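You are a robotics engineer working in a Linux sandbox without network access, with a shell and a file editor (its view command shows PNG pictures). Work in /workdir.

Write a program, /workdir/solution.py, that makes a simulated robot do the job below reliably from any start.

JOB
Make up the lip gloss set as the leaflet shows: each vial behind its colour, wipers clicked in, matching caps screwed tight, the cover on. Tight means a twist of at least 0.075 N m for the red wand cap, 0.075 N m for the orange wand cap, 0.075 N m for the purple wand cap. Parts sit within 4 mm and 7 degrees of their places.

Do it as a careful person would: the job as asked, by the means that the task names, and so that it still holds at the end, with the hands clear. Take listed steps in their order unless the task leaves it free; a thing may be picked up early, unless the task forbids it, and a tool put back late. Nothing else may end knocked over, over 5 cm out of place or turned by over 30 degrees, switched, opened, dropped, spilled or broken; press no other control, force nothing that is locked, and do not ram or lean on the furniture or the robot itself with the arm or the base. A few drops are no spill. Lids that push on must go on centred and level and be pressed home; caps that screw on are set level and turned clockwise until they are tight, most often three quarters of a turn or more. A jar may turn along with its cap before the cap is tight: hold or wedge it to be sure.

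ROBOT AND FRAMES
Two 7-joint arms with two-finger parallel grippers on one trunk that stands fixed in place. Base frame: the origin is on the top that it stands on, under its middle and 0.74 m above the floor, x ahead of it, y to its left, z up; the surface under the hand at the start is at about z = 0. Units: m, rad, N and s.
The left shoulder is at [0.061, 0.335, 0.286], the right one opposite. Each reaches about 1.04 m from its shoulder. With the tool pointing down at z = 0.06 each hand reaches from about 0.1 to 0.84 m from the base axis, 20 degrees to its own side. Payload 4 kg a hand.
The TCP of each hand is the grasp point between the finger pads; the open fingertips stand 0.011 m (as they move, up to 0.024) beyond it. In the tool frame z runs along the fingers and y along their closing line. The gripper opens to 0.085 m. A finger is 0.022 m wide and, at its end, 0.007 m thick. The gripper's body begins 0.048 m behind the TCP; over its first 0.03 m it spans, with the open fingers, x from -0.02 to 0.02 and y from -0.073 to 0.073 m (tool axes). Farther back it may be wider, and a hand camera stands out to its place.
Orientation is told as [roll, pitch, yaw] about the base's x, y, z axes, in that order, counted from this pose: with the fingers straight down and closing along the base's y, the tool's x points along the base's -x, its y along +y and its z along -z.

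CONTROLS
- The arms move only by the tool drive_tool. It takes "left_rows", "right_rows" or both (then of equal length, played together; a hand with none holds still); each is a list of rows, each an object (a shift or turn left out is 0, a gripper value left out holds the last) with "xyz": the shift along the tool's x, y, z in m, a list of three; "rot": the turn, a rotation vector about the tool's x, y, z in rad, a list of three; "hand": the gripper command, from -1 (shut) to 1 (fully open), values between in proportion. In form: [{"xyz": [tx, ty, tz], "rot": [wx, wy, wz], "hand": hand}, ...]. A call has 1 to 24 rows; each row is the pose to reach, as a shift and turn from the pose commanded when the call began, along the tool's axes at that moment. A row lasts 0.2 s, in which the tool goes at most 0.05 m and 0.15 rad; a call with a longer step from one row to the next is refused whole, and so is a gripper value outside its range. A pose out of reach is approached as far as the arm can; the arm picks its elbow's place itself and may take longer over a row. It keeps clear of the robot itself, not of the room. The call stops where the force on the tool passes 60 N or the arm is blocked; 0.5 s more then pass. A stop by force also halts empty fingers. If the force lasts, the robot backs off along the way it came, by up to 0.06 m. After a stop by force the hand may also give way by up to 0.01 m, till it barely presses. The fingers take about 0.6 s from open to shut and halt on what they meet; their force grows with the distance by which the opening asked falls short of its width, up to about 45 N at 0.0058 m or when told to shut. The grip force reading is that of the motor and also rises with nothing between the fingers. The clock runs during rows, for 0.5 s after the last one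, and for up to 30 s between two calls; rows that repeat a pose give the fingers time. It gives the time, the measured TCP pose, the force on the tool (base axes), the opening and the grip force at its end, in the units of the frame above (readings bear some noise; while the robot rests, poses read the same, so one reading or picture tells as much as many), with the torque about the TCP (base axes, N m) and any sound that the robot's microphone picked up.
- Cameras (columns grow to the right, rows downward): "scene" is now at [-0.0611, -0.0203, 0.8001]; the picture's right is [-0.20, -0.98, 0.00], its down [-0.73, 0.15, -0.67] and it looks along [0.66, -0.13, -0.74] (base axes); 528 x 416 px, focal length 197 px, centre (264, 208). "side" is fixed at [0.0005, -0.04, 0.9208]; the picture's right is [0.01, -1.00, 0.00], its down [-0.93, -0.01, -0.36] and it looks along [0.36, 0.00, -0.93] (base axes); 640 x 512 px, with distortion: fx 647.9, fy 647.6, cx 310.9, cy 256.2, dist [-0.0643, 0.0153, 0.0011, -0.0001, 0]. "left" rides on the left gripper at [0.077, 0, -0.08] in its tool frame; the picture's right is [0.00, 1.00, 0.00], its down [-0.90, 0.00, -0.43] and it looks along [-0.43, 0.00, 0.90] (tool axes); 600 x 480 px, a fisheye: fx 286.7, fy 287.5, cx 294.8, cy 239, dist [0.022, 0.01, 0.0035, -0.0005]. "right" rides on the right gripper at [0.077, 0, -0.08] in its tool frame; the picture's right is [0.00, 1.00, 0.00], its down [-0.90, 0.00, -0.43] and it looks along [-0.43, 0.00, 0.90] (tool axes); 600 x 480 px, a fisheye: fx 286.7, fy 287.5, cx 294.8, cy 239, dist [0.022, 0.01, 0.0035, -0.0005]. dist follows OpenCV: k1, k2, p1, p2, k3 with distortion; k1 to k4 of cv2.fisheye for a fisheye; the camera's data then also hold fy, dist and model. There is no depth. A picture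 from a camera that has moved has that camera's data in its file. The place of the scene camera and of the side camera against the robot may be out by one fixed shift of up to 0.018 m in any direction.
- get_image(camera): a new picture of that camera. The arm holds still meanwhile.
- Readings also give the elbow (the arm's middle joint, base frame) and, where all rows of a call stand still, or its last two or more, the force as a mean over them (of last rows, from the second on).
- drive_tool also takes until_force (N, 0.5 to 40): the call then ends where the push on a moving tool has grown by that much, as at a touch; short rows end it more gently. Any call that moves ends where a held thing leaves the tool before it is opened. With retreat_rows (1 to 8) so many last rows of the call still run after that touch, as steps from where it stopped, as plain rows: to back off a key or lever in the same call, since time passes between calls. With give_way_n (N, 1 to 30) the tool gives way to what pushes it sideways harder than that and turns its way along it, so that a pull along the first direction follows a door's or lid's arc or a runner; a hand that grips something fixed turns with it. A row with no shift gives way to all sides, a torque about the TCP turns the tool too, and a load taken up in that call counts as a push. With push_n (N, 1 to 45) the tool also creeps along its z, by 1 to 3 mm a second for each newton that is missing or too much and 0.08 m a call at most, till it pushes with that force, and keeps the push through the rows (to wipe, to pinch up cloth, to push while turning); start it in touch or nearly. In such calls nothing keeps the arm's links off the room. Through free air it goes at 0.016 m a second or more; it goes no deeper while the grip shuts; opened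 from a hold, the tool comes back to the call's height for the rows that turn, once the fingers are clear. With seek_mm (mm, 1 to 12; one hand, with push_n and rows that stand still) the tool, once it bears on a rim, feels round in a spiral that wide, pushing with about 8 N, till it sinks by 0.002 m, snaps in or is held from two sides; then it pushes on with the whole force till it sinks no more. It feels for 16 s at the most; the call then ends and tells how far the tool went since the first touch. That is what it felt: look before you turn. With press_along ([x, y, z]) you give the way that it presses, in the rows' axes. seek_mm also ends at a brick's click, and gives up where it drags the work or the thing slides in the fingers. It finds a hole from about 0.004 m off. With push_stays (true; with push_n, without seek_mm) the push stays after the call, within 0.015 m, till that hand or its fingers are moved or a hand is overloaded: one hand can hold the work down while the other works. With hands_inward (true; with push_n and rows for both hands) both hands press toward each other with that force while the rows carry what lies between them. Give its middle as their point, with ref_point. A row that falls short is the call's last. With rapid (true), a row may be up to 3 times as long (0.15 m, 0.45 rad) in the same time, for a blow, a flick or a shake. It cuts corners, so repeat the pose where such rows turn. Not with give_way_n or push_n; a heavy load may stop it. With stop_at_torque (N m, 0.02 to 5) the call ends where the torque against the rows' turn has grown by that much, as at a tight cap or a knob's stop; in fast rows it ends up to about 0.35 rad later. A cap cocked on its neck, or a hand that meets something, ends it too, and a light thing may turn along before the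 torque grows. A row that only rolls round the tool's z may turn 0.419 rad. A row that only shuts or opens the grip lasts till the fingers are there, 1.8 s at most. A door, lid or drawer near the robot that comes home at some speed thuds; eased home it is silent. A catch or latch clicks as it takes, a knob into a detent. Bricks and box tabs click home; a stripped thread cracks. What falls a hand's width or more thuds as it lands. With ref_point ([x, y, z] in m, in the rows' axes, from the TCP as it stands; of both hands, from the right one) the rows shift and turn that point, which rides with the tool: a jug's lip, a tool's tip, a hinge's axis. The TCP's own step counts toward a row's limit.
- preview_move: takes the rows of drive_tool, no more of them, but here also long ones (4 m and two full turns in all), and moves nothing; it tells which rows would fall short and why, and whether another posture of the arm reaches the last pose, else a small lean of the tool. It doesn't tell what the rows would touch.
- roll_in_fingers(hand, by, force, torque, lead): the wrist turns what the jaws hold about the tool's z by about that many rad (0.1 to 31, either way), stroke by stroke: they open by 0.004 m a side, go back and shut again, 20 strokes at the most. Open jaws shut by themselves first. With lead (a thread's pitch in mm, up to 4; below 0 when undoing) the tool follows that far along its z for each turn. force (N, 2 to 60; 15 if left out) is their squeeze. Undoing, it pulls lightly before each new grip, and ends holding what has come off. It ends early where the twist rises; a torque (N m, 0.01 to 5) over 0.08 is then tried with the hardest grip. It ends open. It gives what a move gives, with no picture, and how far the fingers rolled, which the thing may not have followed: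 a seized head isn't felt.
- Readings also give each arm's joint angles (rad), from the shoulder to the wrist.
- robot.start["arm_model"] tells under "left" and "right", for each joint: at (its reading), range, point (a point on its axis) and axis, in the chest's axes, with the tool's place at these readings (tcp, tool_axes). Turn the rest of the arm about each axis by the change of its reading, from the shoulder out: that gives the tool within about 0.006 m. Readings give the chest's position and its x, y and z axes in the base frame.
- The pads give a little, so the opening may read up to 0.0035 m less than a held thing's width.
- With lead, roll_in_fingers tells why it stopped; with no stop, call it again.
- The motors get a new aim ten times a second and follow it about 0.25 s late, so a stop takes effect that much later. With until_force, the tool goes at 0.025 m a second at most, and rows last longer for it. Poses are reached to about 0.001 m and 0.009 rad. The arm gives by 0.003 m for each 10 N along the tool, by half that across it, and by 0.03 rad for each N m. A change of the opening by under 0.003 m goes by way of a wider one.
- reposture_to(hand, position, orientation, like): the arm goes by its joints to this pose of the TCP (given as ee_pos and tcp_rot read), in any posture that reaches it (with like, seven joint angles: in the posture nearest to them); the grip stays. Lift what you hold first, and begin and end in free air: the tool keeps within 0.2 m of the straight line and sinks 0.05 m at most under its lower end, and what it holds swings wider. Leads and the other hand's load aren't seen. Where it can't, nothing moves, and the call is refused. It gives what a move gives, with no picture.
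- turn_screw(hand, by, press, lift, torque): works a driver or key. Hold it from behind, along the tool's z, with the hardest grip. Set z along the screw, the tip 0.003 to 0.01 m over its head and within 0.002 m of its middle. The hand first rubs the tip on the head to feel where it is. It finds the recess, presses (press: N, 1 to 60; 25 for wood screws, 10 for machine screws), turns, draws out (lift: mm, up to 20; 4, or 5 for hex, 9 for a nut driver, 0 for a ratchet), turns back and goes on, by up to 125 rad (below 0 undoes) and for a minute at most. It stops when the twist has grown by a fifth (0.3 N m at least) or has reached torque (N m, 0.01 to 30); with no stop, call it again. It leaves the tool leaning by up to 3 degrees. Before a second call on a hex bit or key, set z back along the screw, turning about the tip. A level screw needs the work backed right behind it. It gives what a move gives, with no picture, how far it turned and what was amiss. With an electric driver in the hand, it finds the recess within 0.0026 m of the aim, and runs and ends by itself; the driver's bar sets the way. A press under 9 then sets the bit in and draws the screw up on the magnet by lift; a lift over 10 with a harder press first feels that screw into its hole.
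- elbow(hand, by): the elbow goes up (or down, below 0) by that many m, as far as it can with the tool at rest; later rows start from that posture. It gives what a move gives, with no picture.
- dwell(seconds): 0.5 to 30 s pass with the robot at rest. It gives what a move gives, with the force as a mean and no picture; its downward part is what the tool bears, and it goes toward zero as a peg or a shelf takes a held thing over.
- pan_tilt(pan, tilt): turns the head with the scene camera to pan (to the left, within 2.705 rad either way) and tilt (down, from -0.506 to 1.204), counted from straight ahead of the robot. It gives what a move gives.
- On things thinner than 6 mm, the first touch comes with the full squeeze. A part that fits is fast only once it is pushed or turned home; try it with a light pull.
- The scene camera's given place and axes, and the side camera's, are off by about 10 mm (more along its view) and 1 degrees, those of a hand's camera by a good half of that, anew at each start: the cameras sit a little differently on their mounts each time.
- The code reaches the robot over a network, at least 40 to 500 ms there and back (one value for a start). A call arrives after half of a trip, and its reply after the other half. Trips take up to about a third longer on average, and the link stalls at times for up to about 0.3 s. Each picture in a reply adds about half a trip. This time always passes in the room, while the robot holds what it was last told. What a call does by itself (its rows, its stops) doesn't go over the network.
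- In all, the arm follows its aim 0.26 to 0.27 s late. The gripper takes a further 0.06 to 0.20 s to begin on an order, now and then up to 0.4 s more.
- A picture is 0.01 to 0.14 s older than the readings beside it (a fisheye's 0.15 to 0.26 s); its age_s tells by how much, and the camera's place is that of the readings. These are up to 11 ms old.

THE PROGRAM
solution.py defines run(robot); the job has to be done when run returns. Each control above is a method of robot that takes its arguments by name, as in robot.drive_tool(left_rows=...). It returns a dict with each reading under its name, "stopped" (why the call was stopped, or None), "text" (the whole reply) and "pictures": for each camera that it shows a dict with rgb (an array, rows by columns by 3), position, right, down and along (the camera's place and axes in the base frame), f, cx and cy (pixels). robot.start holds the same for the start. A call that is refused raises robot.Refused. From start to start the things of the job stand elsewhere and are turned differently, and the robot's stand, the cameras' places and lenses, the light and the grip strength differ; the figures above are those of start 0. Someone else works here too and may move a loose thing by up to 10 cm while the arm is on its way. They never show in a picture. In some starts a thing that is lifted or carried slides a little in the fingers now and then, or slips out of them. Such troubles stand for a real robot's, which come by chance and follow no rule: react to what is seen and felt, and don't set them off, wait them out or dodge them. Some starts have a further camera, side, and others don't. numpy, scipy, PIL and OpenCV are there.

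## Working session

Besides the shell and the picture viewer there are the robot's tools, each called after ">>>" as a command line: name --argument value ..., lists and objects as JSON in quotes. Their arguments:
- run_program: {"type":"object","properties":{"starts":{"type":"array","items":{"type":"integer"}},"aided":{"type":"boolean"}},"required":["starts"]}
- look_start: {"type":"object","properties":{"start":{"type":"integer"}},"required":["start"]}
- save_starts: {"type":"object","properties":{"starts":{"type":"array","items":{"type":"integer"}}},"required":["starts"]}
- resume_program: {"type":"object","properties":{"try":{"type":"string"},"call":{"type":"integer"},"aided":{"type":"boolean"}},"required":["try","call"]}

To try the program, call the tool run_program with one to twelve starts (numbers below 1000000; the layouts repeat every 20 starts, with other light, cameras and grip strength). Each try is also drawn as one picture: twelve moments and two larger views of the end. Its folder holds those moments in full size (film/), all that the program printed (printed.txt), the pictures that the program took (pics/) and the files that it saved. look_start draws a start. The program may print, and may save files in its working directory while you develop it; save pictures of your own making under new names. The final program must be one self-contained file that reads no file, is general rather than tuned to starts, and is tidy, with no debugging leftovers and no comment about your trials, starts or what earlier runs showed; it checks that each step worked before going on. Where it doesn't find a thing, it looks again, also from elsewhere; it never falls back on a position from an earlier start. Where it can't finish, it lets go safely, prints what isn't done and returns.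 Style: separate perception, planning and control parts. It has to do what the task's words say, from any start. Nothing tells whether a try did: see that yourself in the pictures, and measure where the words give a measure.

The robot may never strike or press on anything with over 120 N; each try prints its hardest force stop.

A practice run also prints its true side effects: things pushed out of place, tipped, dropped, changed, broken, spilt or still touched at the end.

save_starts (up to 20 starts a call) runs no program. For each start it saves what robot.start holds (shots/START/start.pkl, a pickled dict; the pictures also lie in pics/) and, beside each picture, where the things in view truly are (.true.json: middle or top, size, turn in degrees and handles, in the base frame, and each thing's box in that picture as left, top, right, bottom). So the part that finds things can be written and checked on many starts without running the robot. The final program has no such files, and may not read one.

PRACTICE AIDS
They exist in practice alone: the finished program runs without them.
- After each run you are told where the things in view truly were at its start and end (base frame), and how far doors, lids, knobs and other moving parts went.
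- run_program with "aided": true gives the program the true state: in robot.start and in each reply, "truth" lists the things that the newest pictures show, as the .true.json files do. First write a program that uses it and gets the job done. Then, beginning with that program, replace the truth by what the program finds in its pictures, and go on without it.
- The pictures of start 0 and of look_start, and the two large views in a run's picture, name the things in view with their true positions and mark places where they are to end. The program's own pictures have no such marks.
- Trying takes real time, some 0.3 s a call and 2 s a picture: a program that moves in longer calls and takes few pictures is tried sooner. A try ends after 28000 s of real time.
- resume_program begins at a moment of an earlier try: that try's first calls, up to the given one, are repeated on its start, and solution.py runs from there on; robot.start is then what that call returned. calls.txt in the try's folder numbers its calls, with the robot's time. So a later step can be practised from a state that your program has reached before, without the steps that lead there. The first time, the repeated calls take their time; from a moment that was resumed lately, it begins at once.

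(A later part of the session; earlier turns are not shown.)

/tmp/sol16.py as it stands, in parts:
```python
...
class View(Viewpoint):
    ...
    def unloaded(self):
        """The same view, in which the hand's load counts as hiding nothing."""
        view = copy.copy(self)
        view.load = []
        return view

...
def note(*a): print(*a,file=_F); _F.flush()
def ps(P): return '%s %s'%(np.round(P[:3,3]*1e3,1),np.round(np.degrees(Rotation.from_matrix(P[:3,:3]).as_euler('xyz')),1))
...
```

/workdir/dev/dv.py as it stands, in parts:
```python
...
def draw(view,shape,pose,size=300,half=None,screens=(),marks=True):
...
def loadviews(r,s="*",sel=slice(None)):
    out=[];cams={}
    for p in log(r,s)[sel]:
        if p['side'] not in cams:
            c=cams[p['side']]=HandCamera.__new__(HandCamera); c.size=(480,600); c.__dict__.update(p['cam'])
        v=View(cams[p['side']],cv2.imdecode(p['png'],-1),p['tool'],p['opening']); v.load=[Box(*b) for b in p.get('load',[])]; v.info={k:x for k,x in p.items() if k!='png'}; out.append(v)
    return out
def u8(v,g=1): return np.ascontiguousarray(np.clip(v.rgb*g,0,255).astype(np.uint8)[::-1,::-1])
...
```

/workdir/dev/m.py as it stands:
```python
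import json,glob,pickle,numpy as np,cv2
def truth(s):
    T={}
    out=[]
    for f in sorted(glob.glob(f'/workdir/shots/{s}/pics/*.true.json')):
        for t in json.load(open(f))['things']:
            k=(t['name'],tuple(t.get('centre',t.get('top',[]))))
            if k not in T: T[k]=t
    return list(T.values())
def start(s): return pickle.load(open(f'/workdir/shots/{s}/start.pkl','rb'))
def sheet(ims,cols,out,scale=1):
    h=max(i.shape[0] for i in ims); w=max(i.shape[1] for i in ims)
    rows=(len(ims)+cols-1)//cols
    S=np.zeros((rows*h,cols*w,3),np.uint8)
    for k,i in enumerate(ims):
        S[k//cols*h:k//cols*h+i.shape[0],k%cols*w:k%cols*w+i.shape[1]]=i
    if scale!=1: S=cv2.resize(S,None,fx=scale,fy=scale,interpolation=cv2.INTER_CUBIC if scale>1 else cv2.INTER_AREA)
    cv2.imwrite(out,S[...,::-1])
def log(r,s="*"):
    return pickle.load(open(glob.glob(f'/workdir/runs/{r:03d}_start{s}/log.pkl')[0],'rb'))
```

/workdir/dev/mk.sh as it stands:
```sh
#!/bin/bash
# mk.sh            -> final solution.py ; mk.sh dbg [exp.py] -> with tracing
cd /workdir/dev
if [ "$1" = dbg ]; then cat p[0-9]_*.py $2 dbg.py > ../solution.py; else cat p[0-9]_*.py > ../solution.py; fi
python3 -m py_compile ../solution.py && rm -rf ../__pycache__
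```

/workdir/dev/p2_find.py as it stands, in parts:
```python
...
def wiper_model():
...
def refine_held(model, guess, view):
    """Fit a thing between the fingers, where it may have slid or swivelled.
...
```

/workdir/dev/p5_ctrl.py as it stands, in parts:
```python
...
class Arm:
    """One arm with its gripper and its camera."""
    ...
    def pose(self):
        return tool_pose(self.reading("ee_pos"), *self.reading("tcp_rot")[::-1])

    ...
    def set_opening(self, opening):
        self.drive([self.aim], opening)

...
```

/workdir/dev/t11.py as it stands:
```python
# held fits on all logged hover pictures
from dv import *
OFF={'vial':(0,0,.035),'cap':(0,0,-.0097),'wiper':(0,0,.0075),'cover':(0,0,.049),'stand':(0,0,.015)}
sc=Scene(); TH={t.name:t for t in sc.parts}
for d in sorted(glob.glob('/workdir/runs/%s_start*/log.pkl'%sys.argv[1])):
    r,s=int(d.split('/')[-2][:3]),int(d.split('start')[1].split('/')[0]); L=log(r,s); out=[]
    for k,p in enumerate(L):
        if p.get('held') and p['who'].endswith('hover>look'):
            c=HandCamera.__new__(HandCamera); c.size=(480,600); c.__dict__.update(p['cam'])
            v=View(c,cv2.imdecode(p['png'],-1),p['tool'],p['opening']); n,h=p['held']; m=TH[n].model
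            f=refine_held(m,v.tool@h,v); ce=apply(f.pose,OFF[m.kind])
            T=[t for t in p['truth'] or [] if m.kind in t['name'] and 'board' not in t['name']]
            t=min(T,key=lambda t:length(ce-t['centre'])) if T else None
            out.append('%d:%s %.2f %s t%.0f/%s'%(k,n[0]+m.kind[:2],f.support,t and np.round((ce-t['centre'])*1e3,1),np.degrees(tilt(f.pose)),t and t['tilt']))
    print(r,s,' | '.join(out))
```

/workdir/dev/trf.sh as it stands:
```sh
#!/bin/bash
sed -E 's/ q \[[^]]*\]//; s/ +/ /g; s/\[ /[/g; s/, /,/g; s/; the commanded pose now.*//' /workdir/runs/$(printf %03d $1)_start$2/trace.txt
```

View /workdir/view/a.png

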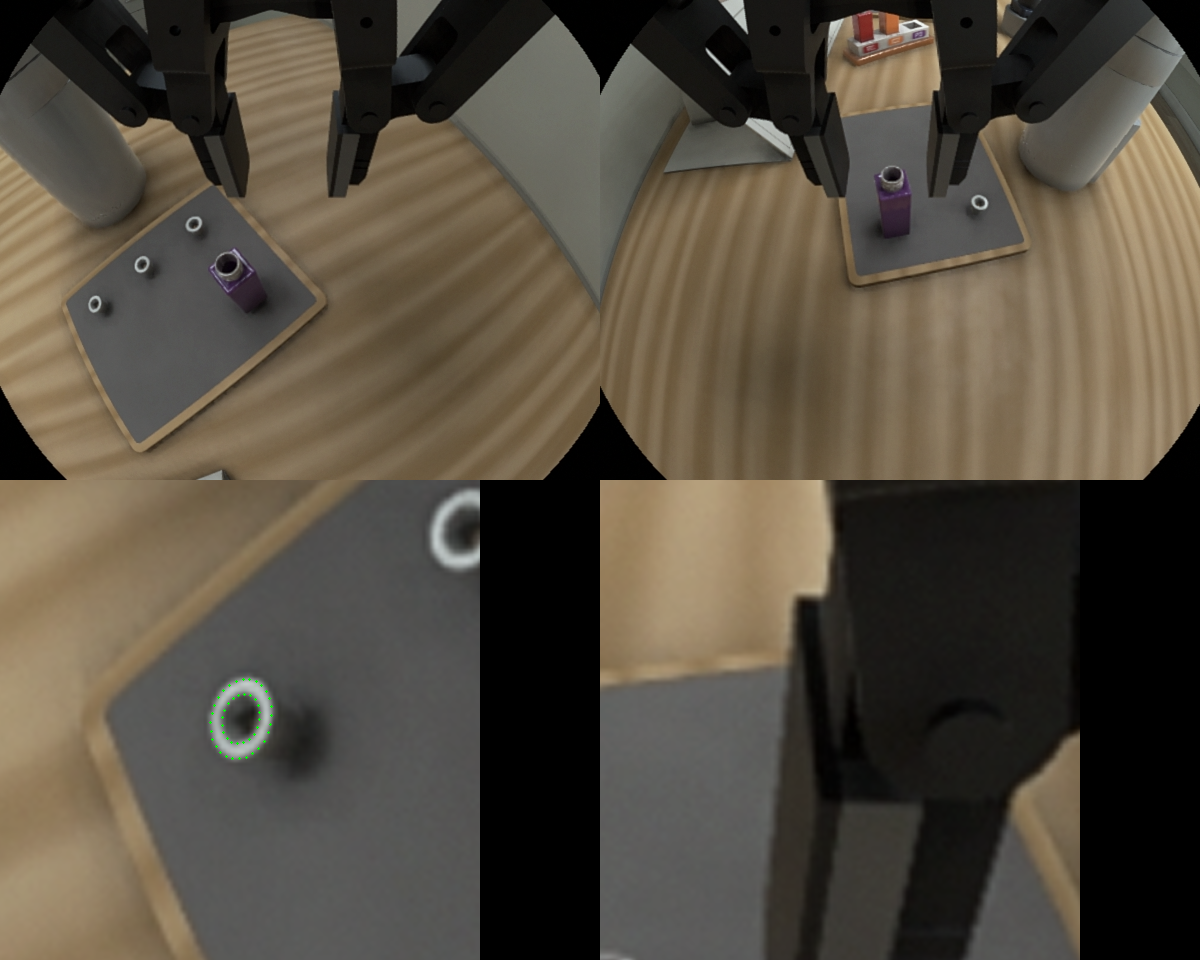

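```bash
cd /workdir/dev; cat > xdrop.py <<'EOF'

# ---- experiment: let parts fall in mid-carry ----
_DROP={'done':set(),'rng':None}
_rep=Arm.reposture
def _rep2(self,joints,tool=None):
    if _DROP['rng'] is None: _DROP['rng']=np.random.default_rng(int(self.link.robot.start['pictures']['left']['rgb'].sum()))
    rng=_DROP['rng']
    if self.load and self.load.thing not in _DROP['done'] and self.load.thing.model.kind!='stand':
        _DROP['done'].add(self.load.thing)
        if rng.random()<{'vial':.4,'wiper':.5,'cap':.6,'cover':1}[self.load.thing.model.kind]:
            since=self.pose; load=self.load
            _rep(self,self.joints+(joints-self.joints)*rng.uniform(.05,.85))
            self.load=None; self.set_opening(self.opening+.012); self.load=load
            note('  DROPPED',load.thing.name,ps(self.pose@load.pose))
            try: _rep(self,joints)
            finally: load.thing.last_place=(since[:3,3]+self.pose[:3,3])/2
    _rep(self,joints,tool)
Arm.reposture=_rep2
EOF
./mk.sh dbg xdrop.py
```

```text
(no output)
```

>>> run_program --starts '[5,6,7,8,9,10]' --aided true

```text
start 5: the program ran to its end; ended at 863 s after 276 calls; force stops 0; side effects: none; picture: runs/017_start5/film.png
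truly, at the start (base frame, m): gloss stand middle [0.296, 0.172, 0.015], turned 150.0 degrees; red gloss vial middle [0.381, 0.376, 0.044], turned -75.0 degrees; orange gloss vial middle [0.394, 0.323, 0.044], turned -75.0 degrees; purple gloss vial middle [0.367, 0.43, 0.044], turned -75.0 degrees; clear cover middle [0.449, -0.144, 0.058], turned -100.0 degrees; white wiper middle [0.283, 0.401, 0.017], turned 32.0 degrees; red wand cap middle [0.346, -0.182, 0.055], turned -100.0 degrees; white wiper middle [0.31, 0.358, 0.017], turned -75.0 degrees; orange wand cap middle [0.364, -0.074, 0.055], turned -100.0 degrees; white wiper middle [0.324, 0.305, 0.017], turned -75.0 degrees; purple wand cap middle [0.355, -0.128, 0.055], turned -100.0 degrees; gloss set leaflet middle [0.618, 0.12, 0.133], turned -90.0 degrees; wand board middle [0.399, -0.135, 0.032], turned -100.0 degrees; vial board middle [0.347, 0.368, 0.009], turned -75.0 degrees
truly, at the end (base frame, m): gloss stand middle [0.296, 0.173, 0.015], turned 150.0 degrees; red gloss vial middle [0.332, 0.152, 0.048], turned -31.0 degrees; orange gloss vial middle [0.296, 0.173, 0.048], turned -120.0 degrees; purple gloss vial middle [0.259, 0.194, 0.048], turned -119.0 degrees; clear cover middle [0.449, -0.144, 0.058], turned -100.0 degrees; white wiper middle [0.282, 0.4, 0.017], turned 32.0 degrees; red wand cap middle [0.346, -0.182, 0.055], turned -100.0 degrees; white wiper middle [0.337, 0.188, 0.006], turned 140.0 degrees; orange wand cap middle [0.364, -0.074, 0.055], turned -100.0 degrees; white wiper middle [0.332, 0.152, 0.078], turned -141.0 degrees; purple wand cap middle [0.355, -0.128, 0.055], turned -100.0 degrees; vial board middle [0.347, 0.367, 0.009], turned -76.0 degrees; wand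 board middle [0.399, -0.135, 0.032], turned -100.0 degrees; gloss set leaflet middle [0.618, 0.12, 0.133], turned -90.0 degrees
Trying again: the purple vial slipped out of the fingers
Trying again: the wiper slipped out of the fingers
Trying again: the wiper slipped out of the fingers
Trying again: the wiper could not be brought to its place in one move
Trying again: the left arm was stopped: stopped in row 7 (left hand): the force on the tool changed by as much as was asked; the commanded pose now lies on the row's line, as far along as the tool got
Trying again: no hand can take hold of the wiper
Trying again: no hand can take hold of the wiper
Trying again: no hand can take hold of the wiper
Trying again: no hand can take hold of the wiper
Stopped, as no hand can take hold of the wiper.  Still to do: click a wiper into the orange vial; click a wiper into the purple vial; screw the red cap tight; screw the orange cap tight; screw the purple cap tight; put the cover on.

start 6: the program ran to its end; ended at 928 s after 351 calls; force stops 0; side effects: none; picture: runs/017_start6/film.png
truly, at the start (base frame, m): gloss stand middle [0.188, -0.051, 0.015], turned 35.0 degrees; red gloss vial middle [0.299, 0.208, 0.044], turned -107.0 degrees; orange gloss vial middle [0.282, 0.155, 0.044], turned -107.0 degrees; purple gloss vial middle [0.315, 0.261, 0.044], turned -107.0 degrees; clear cover middle [0.357, -0.316, 0.058], turned -161.0 degrees; white wiper middle [0.257, 0.285, 0.017], turned 58.0 degrees; red wand cap middle [0.252, -0.353, 0.055], turned -90.0 degrees; white wiper middle [0.229, 0.229, 0.017], turned -107.0 degrees; orange wand cap middle [0.252, -0.243, 0.055], turned -90.0 degrees; white wiper middle [0.203, 0.161,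 0.017], turned 68.0 degrees; purple wand cap middle [0.252, -0.298, 0.055], turned -90.0 degrees; gloss set leaflet middle [0.501, -0.023, 0.133], turned -91.0 degrees; wand board middle [0.297, -0.298, 0.032], turned -90.0 degrees; vial board middle [0.265, 0.218, 0.009], turned -107.0 degrees
truly, at the end (base frame, m): gloss stand middle [0.188, -0.051, 0.015], turned 35.0 degrees; red gloss vial middle [0.154, -0.075, 0.048], turned -55.0 degrees; orange gloss vial middle [0.188, -0.051, 0.048], turned -55.0 degrees; purple gloss vial middle [0.223, -0.027, 0.048], turned 125.0 degrees; clear cover middle [0.357, -0.316, 0.058], turned -161.0 degrees; white wiper middle [0.223, -0.027, 0.078], turned -99.0 degrees; red wand cap middle [0.331, -0.28, 0.02], turned -86.0 degrees; white wiper middle [0.188, -0.051, 0.078], turned -16.0 degrees; orange wand cap middle [0.252, -0.243, 0.055], turned -90.0 degrees; white wiper middle [0.154, -0.075, 0.078], turned 3.0 degrees; purple wand cap middle [0.252, -0.298, 0.055], turned -90.0 degrees; wand board middle [0.297, -0.298, 0.032], turned -90.0 degrees; vial board middle [0.265, 0.218, 0.009], turned -107.0 degrees; gloss set leaflet middle [0.501, -0.023, 0.133], turned -91.0 degrees
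Trying again: the orange vial slipped out of the fingers
Trying again: the wiper slipped out of the fingers
Trying again: the wiper slipped out of the fingers
Trying again: the red cap slipped out of the fingers
Trying again: no hand can take hold of the red cap
Trying again: no hand can take hold of the red cap
Trying again: no hand can take hold of the red cap
Trying again: no hand can take hold of the red cap
Trying again: no hand can take hold of the red cap
Trying again: no hand can take hold of the red cap
Stopped, as no hand can take hold of the red cap.  Still to do: screw the red cap tight; screw the orange cap tight; screw the purple cap tight; put the cover on.

start 7: the program ran to its end; ended at 1640 s after 582 calls; force stops 0; side effects: none; picture: runs/017_start7/film.png
truly, at the start (base frame, m): gloss stand middle [0.257, 0.11, 0.015], turned 0.0 degrees; red gloss vial middle [0.368, 0.344, 0.044], turned -105.0 degrees; orange gloss vial middle [0.339, 0.31, 0.044], turned 89.0 degrees; purple gloss vial middle [0.37, 0.401, 0.044], turned 177.0 degrees; clear cover middle [0.383, -0.182, 0.058], turned -107.0 degrees; white wiper middle [0.317, 0.408, 0.017], turned 101.0 degrees; red wand cap middle [0.276, -0.205, 0.055], turned -107.0 degrees; white wiper middle [0.297, 0.363, 0.017], turned -105.0 degrees; orange wand cap middle [0.309, -0.101, 0.055], turned -107.0 degrees; white wiper middle [0.284, 0.326, 0.017], turned 119.0 degrees; purple wand cap middle [0.314, -0.144, 0.054], turned -58.0 degrees; wand board middle [0.335, -0.167, 0.032], turned -107.0 degrees; gloss set leaflet middle [0.568, 0.12, 0.133], turned -90.0 degrees; vial board middle [0.334, 0.353, 0.009], turned -105.0 degrees
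truly, at the end (base frame, m): gloss stand middle [0.257, 0.11, 0.015], turned 0.0 degrees; red gloss vial middle [0.215, 0.11, 0.048], turned 88.0 degrees; orange gloss vial middle [0.257, 0.11, 0.048], turned 88.0 degrees; purple gloss vial middle [0.299, 0.11, 0.048], turned 178.0 degrees; clear cover middle [0.438, -0.141, 0.03], turned -79.0 degrees; white wiper middle [0.299, 0.11, 0.078], turned 91.0 degrees; red wand cap middle [0.215, 0.11, 0.063], turned -109.0 degrees; white wiper middle [0.257, 0.11, 0.078], turned 166.0 degrees; orange wand cap middle [0.257, 0.11, 0.063], turned -139.0 degrees; white wiper middle [0.215, 0.11, 0.078], turned 126.0 degrees; purple wand cap middle [0.299, 0.11, 0.063], turned -30.0 degrees; vial board middle [0.334, 0.353, 0.009], turned -105.0 degrees; wand board middle [0.335, -0.167, 0.032], turned -107.0 degrees; gloss set leaflet middle [0.572, 0.121, 0.133], turned -89.0 degrees
Trying again: the wiper slipped out of the fingers
Trying again: the wiper slipped out of the fingers
Trying again: the cover slipped out of the fingers
Trying again: no hand can take hold of the cover
Trying again: the cover could not be measured
Trying again: the cover is no longer where it was
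Trying again: no hand can take hold of the cover
Trying again: no hand can take hold of the cover
Trying again: no hand can take hold of the cover
Stopped, as no hand can take hold of the cover.  Still to do: put the cover on.

start 8: the program ran to its end; ended at 2146 s after 775 calls; force stops 0; side effects: none; picture: runs/017_start8/film.png
truly, at the start (base frame, m): gloss stand middle [0.216, 0.068, 0.015], turned 147.0 degrees; red gloss vial middle [0.323, 0.265, 0.044], turned -86.0 degrees; orange gloss vial middle [0.327, 0.21, 0.044], turned -86.0 degrees; purple gloss vial middle [0.319, 0.32, 0.044], turned -86.0 degrees; clear cover middle [0.352, -0.199, 0.058], turned 93.0 degrees; white wiper middle [0.262, 0.319, 0.017], turned 42.0 degrees; red wand cap middle [0.269, -0.303, 0.055], turned -72.0 degrees; white wiper middle [0.25, 0.26, 0.017], turned -86.0 degrees; orange wand cap middle [0.235, -0.198, 0.055], turned -72.0 degrees; white wiper middle [0.254, 0.224, 0.017], turned -72.0 degrees; purple wand cap middle [0.252, -0.251, 0.055], turned -72.0 degrees; gloss set leaflet middle [0.56, -0.01, 0.133], turned -90.0 degrees; wand board middle [0.295, -0.237, 0.032], turned -72.0 degrees; vial board middle [0.288, 0.263, 0.009], turned -86.0 degrees
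truly, at the end (base frame, m): gloss stand middle [0.216, 0.067, 0.015], turned 146.0 degrees; red gloss vial middle [0.251, 0.044, 0.048], turned -34.0 degrees; orange gloss vial middle [0.216, 0.068, 0.048], turned -124.0 degrees; purple gloss vial middle [0.181, 0.091, 0.048], turned -125.0 degrees; clear cover middle [0.207, -0.025, 0.021], turned 160.0 degrees; white wiper middle [0.181, 0.091, 0.078], turned -23.0 degrees; red wand cap middle [0.251, 0.044, 0.063], turned 47.0 degrees; white wiper middle [0.216, 0.068, 0.078], turned -57.0 degrees; orange wand cap middle [0.216, 0.068, 0.063], turned 123.0 degrees; white wiper middle [0.251, 0.044, 0.078], turned -51.0 degrees; purple wand cap middle [0.181, 0.091, 0.063], turned 124.0 degrees; vial board middle [0.289, 0.262, 0.009], turned -86.0 degrees; wand board middle [0.294, -0.238, 0.032], turned -72.0 degrees
Trying again: the purple vial slipped out of the fingers
Trying again: the wiper slipped out of the fingers
Trying again: the wiper could not be brought to its place in one move
Trying again: the wiper is no longer where it was
Trying again: the stand is not where it was
Trying again: the wiper slipped out of the fingers
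Trying again: the wiper slipped out of the fingers
Trying again: the orange cap slipped out of the fingers
Trying again: the orange cap does not go in
Trying again: the purple cap slipped out of the fingers
Trying again: the purple cap could not be brought to its place in one move
Trying again: the cover slipped out of the fingers
Trying again: no hand can take hold of the cover
Trying again: no hand can take hold of the cover
Trying again: no hand can take hold of the cover
Trying again: no hand can take hold of the cover
Trying again: no hand can take hold of the cover
Trying again: no hand can take hold of the cover
Stopped, as no hand can take hold of the cover.  Still to do: put the cover on.

start 9: the program ran to its end; ended at 1218 s after 505 calls; force stops 0; side effects: none; picture: runs/017_start9/film.png
truly, at the start (base frame, m): gloss stand middle [0.256, 0.008, 0.015], turned -180.0 degrees; red gloss vial middle [0.369, 0.327, 0.044], turned -108.0 degrees; orange gloss vial middle [0.352, 0.274, 0.044], turned -108.0 degrees; purple gloss vial middle [0.385, 0.379, 0.044], turned -108.0 degrees; clear cover middle [0.357, -0.154, 0.058], turned -95.0 degrees; white wiper middle [0.316, 0.401, 0.017], turned -108.0 degrees; red wand cap middle [0.258, -0.201, 0.055], turned -95.0 degrees; white wiper middle [0.286, 0.366, 0.017], turned -142.0 degrees; orange wand cap middle [0.267, -0.091, 0.055], turned -95.0 degrees; white wiper middle [0.282, 0.297, 0.017], turned -108.0 degrees; purple wand cap middle [0.262, -0.146, 0.055], turned -95.0 degrees; wand board middle [0.307, -0.15, 0.032], turned -95.0 degrees; gloss set leaflet middle [0.564, 0.053, 0.133], turned -90.0 degrees; vial board middle [0.335, 0.337, 0.009], turned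 -108.0 degrees
truly, at the end (base frame, m): gloss stand middle [0.256, 0.008, 0.015], turned -179.0 degrees; red gloss vial middle [0.298, 0.008, 0.048], turned 91.0 degrees; orange gloss vial middle [0.256, 0.008, 0.048], turned 91.0 degrees; purple gloss vial middle [0.213, 0.007, 0.048], turned 91.0 degrees; clear cover middle [0.357, -0.154, 0.058], turned -95.0 degrees; white wiper middle [0.213, 0.007, 0.078], turned -96.0 degrees; red wand cap middle [0.323, -0.102, 0.02], turned 176.0 degrees; white wiper middle [0.256, 0.008, 0.078], turned -140.0 degrees; orange wand cap middle [0.267, -0.091, 0.055], turned -95.0 degrees; white wiper middle [0.298, 0.008, 0.078], turned -144.0 degrees; purple wand cap middle [0.262, -0.146, 0.055], turned -95.0 degrees; vial board middle [0.335, 0.338, 0.009], turned -108.0 degrees; wand board middle [0.307, -0.15, 0.032], turned -95.0 degrees
Trying again: the orange vial slipped out of the fingers
Trying again: the orange vial could not be brought to its place in one move
Trying again: the purple vial slipped out of the fingers
Trying again: the purple vial is nowhere to be seen
Trying again: the purple vial is no longer where it was
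Trying again: the purple vial is no longer where it was
Trying again: the wiper slipped out of the fingers
Trying again: the red cap slipped out of the fingers
Trying again: no hand can take hold of the red cap
Trying again: no hand can take hold of the red cap
Trying again: no hand can take hold of the red cap
Trying again: no hand can take hold of the red cap
Trying again: no hand can take hold of the red cap
Trying again: no hand can take hold of the red cap
Stopped, as no hand can take hold of the red cap.  Still to do: screw the red cap tight; screw the orange cap tight; screw the purple cap tight; put the cover on.

start 10: the program ran to its end; ended at 559 s after 192 calls; force stops 0; side effects: none; picture: runs/017_start10/film.png
truly, at the start (base frame, m): gloss stand middle [0.339, -0.011, 0.015], turned -113.0 degrees; red gloss vial middle [0.33, 0.235, 0.044], turned -93.0 degrees; orange gloss vial middle [0.327, 0.18, 0.044], turned -93.0 degrees; purple gloss vial middle [0.317, 0.286, 0.044], turned -33.0 degrees; clear cover middle [0.334, -0.271, 0.058], turned -97.0 degrees; white wiper middle [0.26, 0.294, 0.017], turned -93.0 degrees; red wand cap middle [0.233, -0.315, 0.055], turned -97.0 degrees; white wiper middle [0.257, 0.239, 0.017], turned -93.0 degrees; orange wand cap middle [0.246, -0.206, 0.055], turned -97.0 degrees; white wiper middle [0.27, 0.178, 0.017], turned 136.0 degrees; purple wand cap middle [0.239, -0.261, 0.055], turned -97.0 degrees; gloss set leaflet middle [0.543, -0.051, 0.133], turned -92.0 degrees; wand board middle [0.284, -0.266, 0.032], turned -97.0 degrees; vial board middle [0.295, 0.237, 0.009], turned -93.0 degrees
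truly, at the end (base frame, m): gloss stand middle [0.339, -0.011, 0.015], turned -113.0 degrees; red gloss vial middle [0.356, 0.027, 0.048], turned -113.0 degrees; orange gloss vial middle [0.339, -0.011, 0.048], turned 157.0 degrees; purple gloss vial middle [0.432, -0.114, 0.011], turned -94.0 degrees; clear cover middle [0.334, -0.271, 0.058], turned -97.0 degrees; white wiper middle [0.26, 0.294, 0.017], turned -93.0 degrees; red wand cap middle [0.233, -0.315, 0.055], turned -97.0 degrees; white wiper middle [0.257, 0.239, 0.017], turned -93.0 degrees; orange wand cap middle [0.246, -0.206, 0.055], turned -97.0 degrees; white wiper middle [0.27, 0.178, 0.017], turned 136.0 degrees; purple wand cap middle [0.239, -0.261, 0.055], turned -97.0 degrees; wand board middle [0.284, -0.266, 0.032], turned -97.0 degrees; vial board middle [0.295, 0.237, 0.009], turned -93.0 degrees; gloss set leaflet middle [0.543, -0.051, 0.133], turned -92.0 degrees
Trying again: the red vial slipped out of the fingers
Trying again: the purple vial slipped out of the fingers
Trying again: no hand can take hold of the purple vial
Trying again: no hand can take hold of the purple vial
Trying again: no hand can take hold of the purple vial
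Trying again: no hand can take hold of the purple vial
Trying again: no hand can take hold of the purple vial
Trying again: no hand can take hold of the purple vial
Stopped, as no hand can take hold of the purple vial.  Still to do: stand the purple vial behind its colour; click a wiper into the red vial; click a wiper into the orange vial; click a wiper into the purple vial; screw the red cap tight; screw the orange cap tight; screw the purple cap tight; put the cover on.
```

```bash
cd /workdir/dev; cat > t14.py <<'EOF'
from dv import *
ims=[]
for s in (5,6,7,8,9,10):
    V=loadviews(17,s,slice(-3,-1)); ims+=[u8(V[0],1.2)]
sheet(ims,3,'/workdir/view/a.png',.9)
EOF
python3 t14.py; for s in 5 6 7 8 9 10; do echo == $s; ./trf.sh 17 $s | grep -E "DROPPED" | cut -c1-60 | tr '\n' ';'; echo; ./trf.sh 17 $s | grep -E "LOC" | tail -2 | cut -c1-200; done
```

```text
== 5
 DROPPED purple vial [353.3 323.2 128. ] [0.1 -0.2 -1.6]; DROPPED wiper [338.3 228.8 127.1] [-0.1 0. -15.8]; DROPPED wiper [316.3 251.9 126.7] [0. -0.5 -29.9];
 LOC stand [83,84,85] True sup 0.79 1.7s [295.7 172.2 0. ] [0. 0. 150.3] ERR [-0.3 -0.8 0. ] yaw 150.0 tilt 0
 LOC wiper [83,84,85] True sup 0.84 0.2s [341.3 194.2 4.8] [45.1 73.8 -78.3] ERR [0.1 0.1 0.3] yaw 140.0 tilt 79
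== 6
 DROPPED orange vial [265.2 65.3 130.1] [0.3 0.1 -71.5]; DROPPED wiper [171.8 -8.3 133.4] [-0.1 -0.1 -30. ]; DROPPED wiper [234.7 168.2 123.3] [0.4 -3. -16.7]; DROPPED red cap [267.6 -275.6 177.9] [0. 0.3 16.8];
 LOC red cap [99,100,101] True sup 0.76 0.2s [341.3 -279.2 21.3] [84.8 78.7 89.2] ERR [0.7 0. 1.1] yaw -86.0 tilt 90
 LOC red cap [102,103,104] True sup 0.81 0.2s [341.2 -279.3 21.4] [84.3 74.6 88.4] ERR [0.6 0. 1.2] yaw -86.0 tilt 90
== 7
 DROPPED wiper [281.9 226.5 126.4] [0. 0. -57.2]; DROPPED wiper [350. 278.4 127.5] [-0. 0.2 43.7]; DROPPED cover [367.8 -65.6 130.7] [0. 0. 44.];
 LOC cover [165,166] True sup 0.57 1.5s [543.9 -10. 1. ] [0. -0. 69.2] ERR [105.9 131. 20. ] yaw -79.0 tilt 96
 LOC cover [167,168] True sup 0.44 1.7s [542.8 -9.5 1. ] [-0. -0. 69.9] ERR [104.8 131.5 20. ] yaw -79.0 tilt 96
== 8
 DROPPED purple vial [316.5 292.3 127.9] [0.3 -0.2 1.2]; DROPPED wiper [261. 111. 128.3] [-0.6 -0.1 20.1]; DROPPED wiper [257.7 223.1 127.9] [-0.1 0. -36.3]; DROPPED orange cap [242.3 -150.6 173.6] [-0.3 -2.2 18.8]; DROPPED purple cap [263.3 -162.4 173. ] [-0.8 -4.2 14.6]; DROPPED cover [274.1 9.7 129.1] [-0.1 0.4 -46.8];
 LOC cover [191,192] True sup 0.85 0.1s [530.2 -141.5 9.9] [0. 0. -89.7] ERR [323.2 -116.5 37.9] yaw 160.0 tilt 90
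 LOC cover [193,194] True sup 0.88 0.1s [530.2 -141.4 10.4] [0. 0. -89.9] ERR [323.2 -116.4 38.4] yaw 160.0 tilt 90
== 9
 DROPPED purple vial [344.5 131.6 126.8] [-0.1 0.1 83.7]; DROPPED wiper [306.3 320.8 125.2] [0.7 -1.3 -25.8]; DROPPED red cap [297.4 -63.8 181.3] [0.1 0.2 49.7];
 LOC red cap [165,166,167] True sup 0.75 1.8s [322.7 -111.5 20.5] [-96.9 78.7 169.6] ERR [0.3 0.2 0.7] yaw 176.0 tilt 90
 LOC red cap [168,169,170] True sup 0.76 0.2s [322.7 -110.9 21.4] [-162.4 89.3 104. ] ERR [0.3 0.8 1.5] yaw 176.0 tilt 90
== 10
 DROPPED red vial [359.5 148.1 130.5] [0.4 0.1 118.6]; DROPPED purple vial [353.1 23.1 132.3] [0. -0.1 -97.3];
 LOC purple vial [62,63,64] True sup 0.96 0.2s [432.2 -148.8 11.7] [-82.1 87.4 8.3] ERR [-0.1 0.2 0.9] yaw -94.0 tilt 90
 LOC purple vial [65,66,67] True sup 0.96 0.2s [432.6 -148.7 11.6] [-102.7 86.6 -12.4] ERR [0.5 0.3 0.2] yaw -94.0 tilt 90
```

View /workdir/view/a.png

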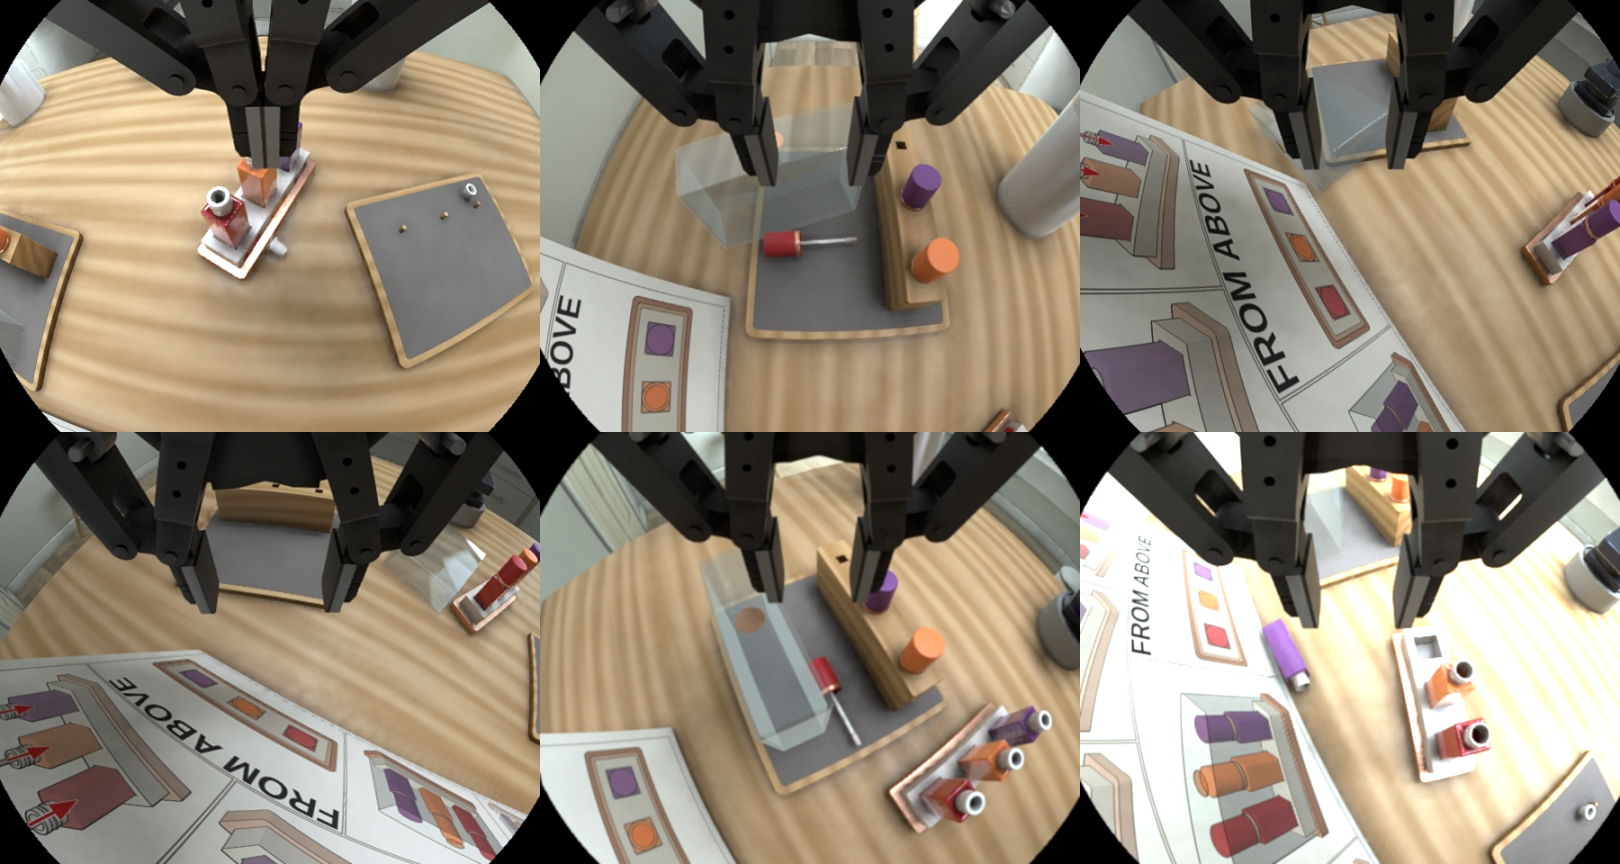

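```bash
cd /workdir/dev; ./trf.sh 17 5 | awk '/DROPPED wiper \[316/{f=1} f' | grep -E "LOC wiper|SETBACK|shove|grasp|take>descend" | sed 's/fit_wiper>//' | cut -c1-175 | head -18; echo; ./trf.sh 17 8 | awk '/DROPPED wiper \[261/{f=1} /DROPPED wiper \[257/{f=0} f' | grep -E "LOC|SETBACK|shove|grasp|CONF|HELD|release|hover>feel" | sed 's/fit_wiper>//' | cut -c1-165 | head -48
```

```text
 SETBACK the wiper slipped out of the fingers
 LOC wiper [61,60] True sup 0.98 3.3s [339.6 196.5 5.2] [37.1 74.7 -95.6] ERR [0.5 0.2 0.8] yaw 141.0 tilt 79
 LOC wiper [62,63,64] True sup 0.78 6.6s [339.8 196.9 9.1] [-3. 79.1 -136.9] ERR [0.7 0.6 4.5] yaw 141.0 tilt 79
#223 t=607 shove>move>reposture L [318.2 205.1 152.8] [0.003,0.347,1.064] F [-0.6,-0.2,-0.8] T [0.03,0.03,-0.01] w 26.5 0.1 | 
#224 t=609 shove>set_opening L [318.2 205.2 152.7] [0.003,0.347,1.064] F [0.0,0.5,-0.6] T [0.02,0.0,-0.03] w 0.2 25.6 | 
#225 t=614 shove>descend>glide {'until_force': 4} L [317.1 204.1 42.1] [-0.002,0.354,1.071] F [0.2,0.7,-0.2] T [0.02,0.0,0.01] w 0.2 25.8 | 
#226 t=616 shove>descend>glide {'until_force': 4} L [318. 204. 37.1] [-0.002,0.354,1.07] F [0.2,-0.6,0.5] T [0.02,0.02,0.02] w 0.2 25.5 | 
#227 t=621 shove>descend>glide {'until_force': 4} L [390.9 165. 37.6] [-0.002,0.354,1.07] F [-0.1,0.0,0.1] T [0.0,0.02,-0.01] w 0.2 25.5 | 
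 SETBACK the wiper could not be brought to its place in one move
 LOC wiper [65,66,67] True sup 0.84 2.5s [338.6 196.1 5.6] [-12.4 67.4 -149. ] ERR [-0.3 0.2 2.4] yaw 141.0 tilt 79
 LOC wiper [68,69,70] True sup 0.91 0.2s [338.9 196.3 5.3] [-42. 67.8 -177. ] ERR [0. 0.1 1.4] yaw 141.0 tilt 79
#240 t=682 shove>move>reposture L [318.8 203.2 152.7] [0.007,0.349,1.089] F [-0.6,0.2,0.2] T [0.05,0.01,0.0] w 0.2 25.3 | 
#241 t=683 shove>set_opening L [318.8 203.2 152.7] [0.005,0.349,1.089] F [-0.4,-0.6,0.8] T [0.0,0.01,0.0] w 0.2 25.4 | 
#242 t=689 shove>descend>glide {'until_force': 4} L [320.1 203.3 39.4] [0.0,0.351,1.084] F [-0.1,0.5,-0.3] T [0.01,-0.01,-0.04] w 0.2 26.0 | 
#243 t=690 shove>descend>glide {'until_force': 4} L [319.3 203.1 35. ] [0.0,0.351,1.086] F [-0.3,-0.6,-0.3] T [0.0,0.0,0.0] w 0.2 25.5 | 
#244 t=693 shove>descend>glide {'until_force': 4} L [336.2 194. 35.7] [0.0,0.351,1.086] F [0.9,-0.4,1.2] T [0.02,0.01,0.02] w 0.2 25.1 | stopped in row 7 (left hand): the forc
 SETBACK the left arm was stopped: stopped in row 7 (left hand): the force on the tool changed by as much as was asked
 LOC wiper [71,72,73] True sup 0.96 0.2s [341.4 193.9 4.8] [-14.8 72.4 -140.3] ERR [0.3 0. 1. ] yaw 140.0 tilt 79

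 SETBACK the wiper slipped out of the fingers
 LOC wiper [49,48] True sup 0.94 1.2s [274. 97.6 4.8] [38.4 72.6 168.4] ERR [-0.6 0.3 0.6] yaw 15.0 tilt 79
 LOC wiper [50,51,52] True sup 0.87 0.3s [274.8 97.6 5. ] [10.6 77.1 141.5] ERR [0. 0.1 0.6] yaw 15.0 tilt 79
 CONF wiper True sup 0.91/47 [274.8 97.5 4.5] [-16.5 77.1 112.5] ERR [0.2 0.1 0.1] yaw 15.0 tilt 79
#180 t=446 relocate>take>grasp>squeeze>set_opening L [269.7 104. 28.8] [-0.028,0.002,-2.436] F [-1.0,-0.2,-1.1] T [0.0,-0.01,0.02] w 15.4 13.0 | 
#188 t=472 relocate>set_down>let_go>release>set_opening L [316.9 99. 28.9] [-0.009,-0.068,1.604] F [-0.2,-0.5,0.1] T [-0.04,0.0,0.02] w 21.6 0.0 | 
 SETBACK the wiper could not be brought to its place in one move
 LOC wiper [54,55,56] True sup 0.92 3.2s [309.8 101. 6.2] [-27.3 71.1 -26.6] ERR [-0. 0.2 2.3] yaw -114.0 tilt 79
 CONF wiper False sup 0.46/52 [309.8 101. 6.2] [-27.3 71.1 -26.6] ERR [-0. 0.2 2.3] yaw -114.0 tilt 79
 SETBACK the wiper is no longer where it was
 LOC wiper [58,59,60] True sup 0.89 0.2s [310. 101.2 5.4] [-3.9 72.8 -4.6] ERR [0.1 0.1 1.6] yaw -114.0 tilt 79
 CONF wiper True sup 0.62/52 [310. 101.2 4.9] [7.1 71.9 6.9] ERR [0.1 0.1 1.3] yaw -114.0 tilt 79
#213 t=536 take>grasp>squeeze>set_opening L [328. 100.8 30.5] [0.0,-0.485,3.128] F [-0.4,-0.3,-0.2] T [0.01,0.01,0.01] w 13.6 11.6 | 
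#217 t=553 insert>hover>feel {'until_force': 4} L [268.7 54.9 120.8] [-0.002,0.768,0.522] F [0.0,0.4,0.6] T [0.05,-0.01,-0.02] w 13.6 11.4 | 
 HELD wiper sup 0.82/40 moved [2.7 -0.1 -8.1] [0. -0.8 -0. ] ERR [-1.7 -2.7 -6.9] yaw 52.0 tilt 14
 CONF stand False sup 0.42/120 [217.1 68.3 0. ] [0. 0. 147.5] ERR [0.1 0.3 0. ] yaw 147.0 tilt 0
 LOC stand [63,64] True sup 0.71 1.2s [216.8 68. 0. ] [0. 0. 147.9] ERR [-0.2 -0. 0. ] yaw 147.0 tilt 0
#227 t=580 insert>hover>feel {'until_force': 4} L [270.8 55.6 130.6] [-0.005,0.764,0.517] F [-0.5,-0.4,-0.1] T [-0.01,-0.02,-0.03] w 13.6 11.5 | 
 HELD wiper sup 0.72/40 moved [0. -0.1 0.8] [0. 0. 0.] ERR [-2.6 -0.9 -7.4] yaw 52.0 tilt 11
 CONF stand False sup 0.47/123 [216.8 68. 0. ] [0. 0. 147.9] ERR [-0.2 -0. 0. ] yaw 147.0 tilt 0
 LOC stand [66,67] True sup 0.69 1.4s [216.7 68.3 0. ] [0. 0. 147.9] ERR [-0.3 0.3 0. ] yaw 147.0 tilt 0
#237 t=608 insert>hover>feel {'until_force': 4} L [270. 57.1 129.4] [0.002,0.759,0.52] F [0.7,-0.1,0.1] T [-0.03,-0.04,0.02] w 13.6 12.0 | 
 HELD wiper sup 0.72/40 moved [0. -0.1 0.1] [0. 0. -0.] ERR [-3.4 -1.1 -6.6] yaw 52.0 tilt 11
 CONF stand False sup 0.50/126 [216.7 68.3 0. ] [0. 0. 147.9] ERR [-0.3 0.3 0. ] yaw 147.0 tilt 0
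 LOC stand [69,70] True sup 0.72 1.1s [216.8 68.3 0. ] [0. 0. 147.8] ERR [-0.2 0.3 0. ] yaw 147.0 tilt 0
 SETBACK the stand is not where it was
#249 t=635 put_back>set_down>let_go>release>set_opening L [335.6 101.2 28.9] [0.002,-0.497,3.128] F [-0.9,-0.5,0.2] T [0.01,-0.01,0.0] w 24.7 0.0 | 
 LOC wiper [71,72,73] True sup 0.92 2.7s [316.8 100.8 5.5] [-29.2 72.9 -33.9] ERR [0. -0.6 1.4] yaw -119.0 tilt 79
 CONF wiper True sup 0.62/55 [317. 100.8 5.1] [-45.5 64.1 -51.9] ERR [0.1 -0.7 1.4] yaw -119.0 tilt 79
#264 t=674 take>grasp>squeeze>set_opening L [332.7 99.7 31.5] [-0.002,-0.333,3.086] F [0.0,-0.4,-0.6] T [0.0,-0.02,0.0] w 13.8 10.7 | 
 SETBACK the wiper slipped out of the fingers
 LOC wiper [76,75] False none 2.0s
 LOC wiper [77,75,76] True sup 0.88 3.2s [350.2 115.8 6. ] [-24.7 71.2 119.5] ERR [0.3 -0.1 2.2] yaw -98.0 tilt 79
 LOC wiper [78,79,80] True sup 0.88 0.2s [350.4 116. 5.4] [-2.2 75.6 144.4] ERR [0.4 -0. 1.2] yaw -98.0 tilt 79
 CONF wiper True sup 0.98/44 [350.5 116. 5.6] [14. 77.4 161.1] ERR [0.4 -0. 1.2] yaw -98.0 tilt 79
#287 t=738 take>grasp>squeeze>set_opening R [336.1 125.6 31.3] [0.0,0.345,2.56] F [0.2,0.4,-0.4] T [-0.01,0.05,-0.01] w 13.3 6.4 | 
#288 t=739 take>grasp>squeeze>set_opening R [336.1 125.6 31.3] [0.0,0.345,2.56] F [0.1,0.2,0.5] T [-0.02,-0.01,0.01] w 13.3 9.0 | 
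#293 t=754 insert>hover>feel {'until_force': 4} R [271.3 35. 119.1] [-0.007,-1.016,2.625] F [0.2,0.9,0.3] T [0.04,0.03,-0.02] w 13.3 8.4 | 
 HELD wiper sup 0.76/38 moved [0. -0. -0.2] [-0. -0. -0.] ERR [0.7 -0.2 0.1] yaw -52.0 tilt 3
 CONF stand True sup 0.00/0 [216.8 68.3 0. ] [0. 0. 147.8] ERR [-0.2 0.3 -0. ] yaw 147.0 tilt 0
#299 t=763 insert>let_go>release>set_opening R [272.2 35.6 94.9] [-0.005,-1.016,2.625] F [0.2,0.2,0.2] T [0.01,-0.01,-0.04] w 24.7 0.0 | 
 LOC stand [83,84] True sup 0.71 1.5s [216.2 68. 0. ] [0. 0. 147.5] ERR [-0.8 -0. -0. ] yaw 147.0 tilt 0
 LOC wiper [83,84] True sup 0.91 0.2s [252. 46. 71.9] [0. 0. 150.] ERR [-0. 0. 0.4] yaw -50.0 tilt 0
 CONF stand True sup 0.89/179 [216.4 68.1 0. ] [0. 0. 147.5] ERR [-0.6 0.1 0. ] yaw 147.0 tilt 0
 LOC wiper [86,87] True sup 1.00 0.1s [250.4 260.1 9.1] [0. 0. 0.] ERR [0.4 0.1 -0.4] yaw -86.0 tilt 0
 CONF wiper True sup 0.98/48 [250.5 260.1 9. ] [0. 0. 0.] ERR [-0.5 -0.9 -0.5] yaw -86.0 tilt 0
#324 t=824 take>grasp>squeeze>set_opening L [257.7 256.3 38.5] [0.0,-0.349,2.618] F [-0.3,0.2,-0.1] T [0.0,-0.03,-0.02] w 14.0 13.0 | 
```

```bash
cd /workdir/dev; python3 t11.py '01[67]' | sed -E 's/ +/ /g' | tr '|' '\n' | grep -E "^1[67]|wwi|ca " | awk '{printf "%s |", $0} END{print ""}' | sed -E 's/\|(1[67] [0-9]+) [^|]*/\n\1/g'; cat > t14.py <<'EOF'
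from dv import *
ims=[];im2=[]; m=wiper_model()
for s in (8,7,6):
  for k,p in enumerate(log(17,s)):
    if p['held'] and p['held'][0]=='wiper' and p['who'].endswith('hover>look') and len(ims)<6 and k not in (65,68) and p['tool'][2,2]>-.85:
        v=loadviews(17,s,slice(k,k+1))[0].unloaded(); P=v.tool@p['held'][1]; print(s,k,end='; ')
        ims+=[draw(v,m.bare,P,260,half=55)]; im2+=[draw(v,m.bare,refine_held(m,P,v).pose,260,half=55)]
sheet(ims+im2,len(ims),'/workdir/view/a.png')
EOF
python3 t14.py
```

```text
16 12 25:rvi 0.95 [-0.1 -0.3 0. ] t0/0  | 43:wwi 0.83 [-0.7 1.2 -0.4] t0/5 
16 14| 45:wwi 0.68 [ 0.1 -0.1 -0.5] t0/1  | 52:wwi 0.72 [-0. 0.3 -0.1] t0/0  | 65:wwi 0.87 [-0.1 -0.8 -0.6] t0/1  | 72:rca 0.82 [-0.3 -0.1 -0.7] t0/0  | 81:oca 0.80 [ 0.9 0.4 -0.5] t0/0  | 90:pca 0.76 [-0.3 0.3 0.3] t0/0  
16 17| 43:wwi 0.68 [-0.1 0.6 0.2] t0/0  | 50:wwi 0.87 [-0.6 0.5 -0.4] t1/0  | 57:wwi 0.94 [-0.4 -0.4 0.2] t0/1  | 64:rca 0.87 [ 0.2 0.5 -0.8] t0/2  | 73:oca 0.66 [ 0.2 -0.5 0. ] t0/0  | 82:pca 0.90 [ 0.1 0.1 -0.6] t0/3  
16 2| 58:wwi 0.76 [-0.4 -0.2 0.6] t0/0  | 65:wwi 0.73 [-0.5 -0.2 0.3] t0/1  | 72:wwi 0.78 [ 0. -0.4 0.4] t0/1  | 79:rca 0.77 [ 0.1 0.2 -0.2] t0/0  | 88:oca 0.82 [ 0.4 0.4 -0. ] t0/2  | 98:pca 0.86 [ 0. -0.6 0.4] t0/0  
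16 3| 58:wwi 0.87 [0.5 0. 1. ] t0/1  | 65:wwi 0.83 [-0.1 0.5 0.2] t0/0  | 72:wwi 0.74 [0.2 0.8 1.1] t0/1  | 79:rca 0.71 [-0. 0.7 -0.3] t0/0  | 88:oca 0.58 [-0.2 0.3 0.2] t0/1  | 97:pca 0.92 [ 0.4 -0.8 0.4] t0/0  
16 4| 58:wwi 0.73 [ 0.1 -0.2 0.1] t0/0  | 65:wwi 0.68 [ 0.3 -0. 0.9] t0/1  | 72:wwi 0.81 [ 0.1 -0.3 0.1] t0/1  | 79:rca 0.83 [ 0.5 0.4 -0.1] t0/1  | 88:oca 0.73 [ 0.2 -0.1 -0.3] t0/0  | 97:pca 0.82 [ 0.5 -0.4 0.2] t0/0  
17 10
17 5| 53:wwi 0.76 [ 0.4 -1. 1.2] t0/0 
17 6| 53:wwi 0.80 [ 0. -0.3 0.7] t0/0  | 68:wwi 0.77 [-0. 0.5 0.4] t0/1  | 75:wwi 0.81 [-0.1 0. 0.6] t0/1 
17 7| 48:wwi 0.88 [ 0. -0.3 -0.3] t0/1  | 55:wwi 0.93 [ 0.2 -0.3 -0.5] t0/0  | 67:wwi 0.85 [-0.5 0.5 -0.1] t0/1  | 74:rca 0.90 [-0.6 0.4 0. ] t0/0  | 83:oca 0.54 [0.4 0.5 0.6] t1/0  | 92:pca 0.85 [0.6 0.3 0.8] t0/1 
17 8| 62:wwi 0.82 [-1.7 -2.7 -6.9] t1/14  | 65:wwi 0.72 [-2.6 -0.9 -7.4] t0/11  | 68:wwi 0.72 [-3.4 -1.1 -6.6] t0/11  | 82:wwi 0.76 [ 0.7 -0.2 0.1] t0/3  | 94:wwi 0.67 [-0.1 -0. -0.1] t0/1  | 101:wwi 0.79 [-0.4 -0.3 -0.3] t0/0  | 108:rca 0.88 [ 0.1 -0.3 0.4] t0/0  | 123:oca 0.68 [ 3.6 -2.3 -1. ] t0/4  | 124:oca 0.69 [ 6.5 -4.2 -1.8] t0/11  | 125:oca 0.62 [10. -6.5 -1.7] t0/19  | 130:oca 0.91 [ 1.2 -0.9 0.1] t0/0  | 149:pca 0.86 [ 0.2 -0.6 1. ] t0/1 
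17 9| 121:wwi 0.74 [ 0.4 -0.1 0.4] t0/2  | 133:wwi 0.74 [-0.2 -0.3 0.3] t0/1  | 140:wwi 0.65 [-0.4 0.2 0.3] t0/1 |
8 62; 8 82; 
```

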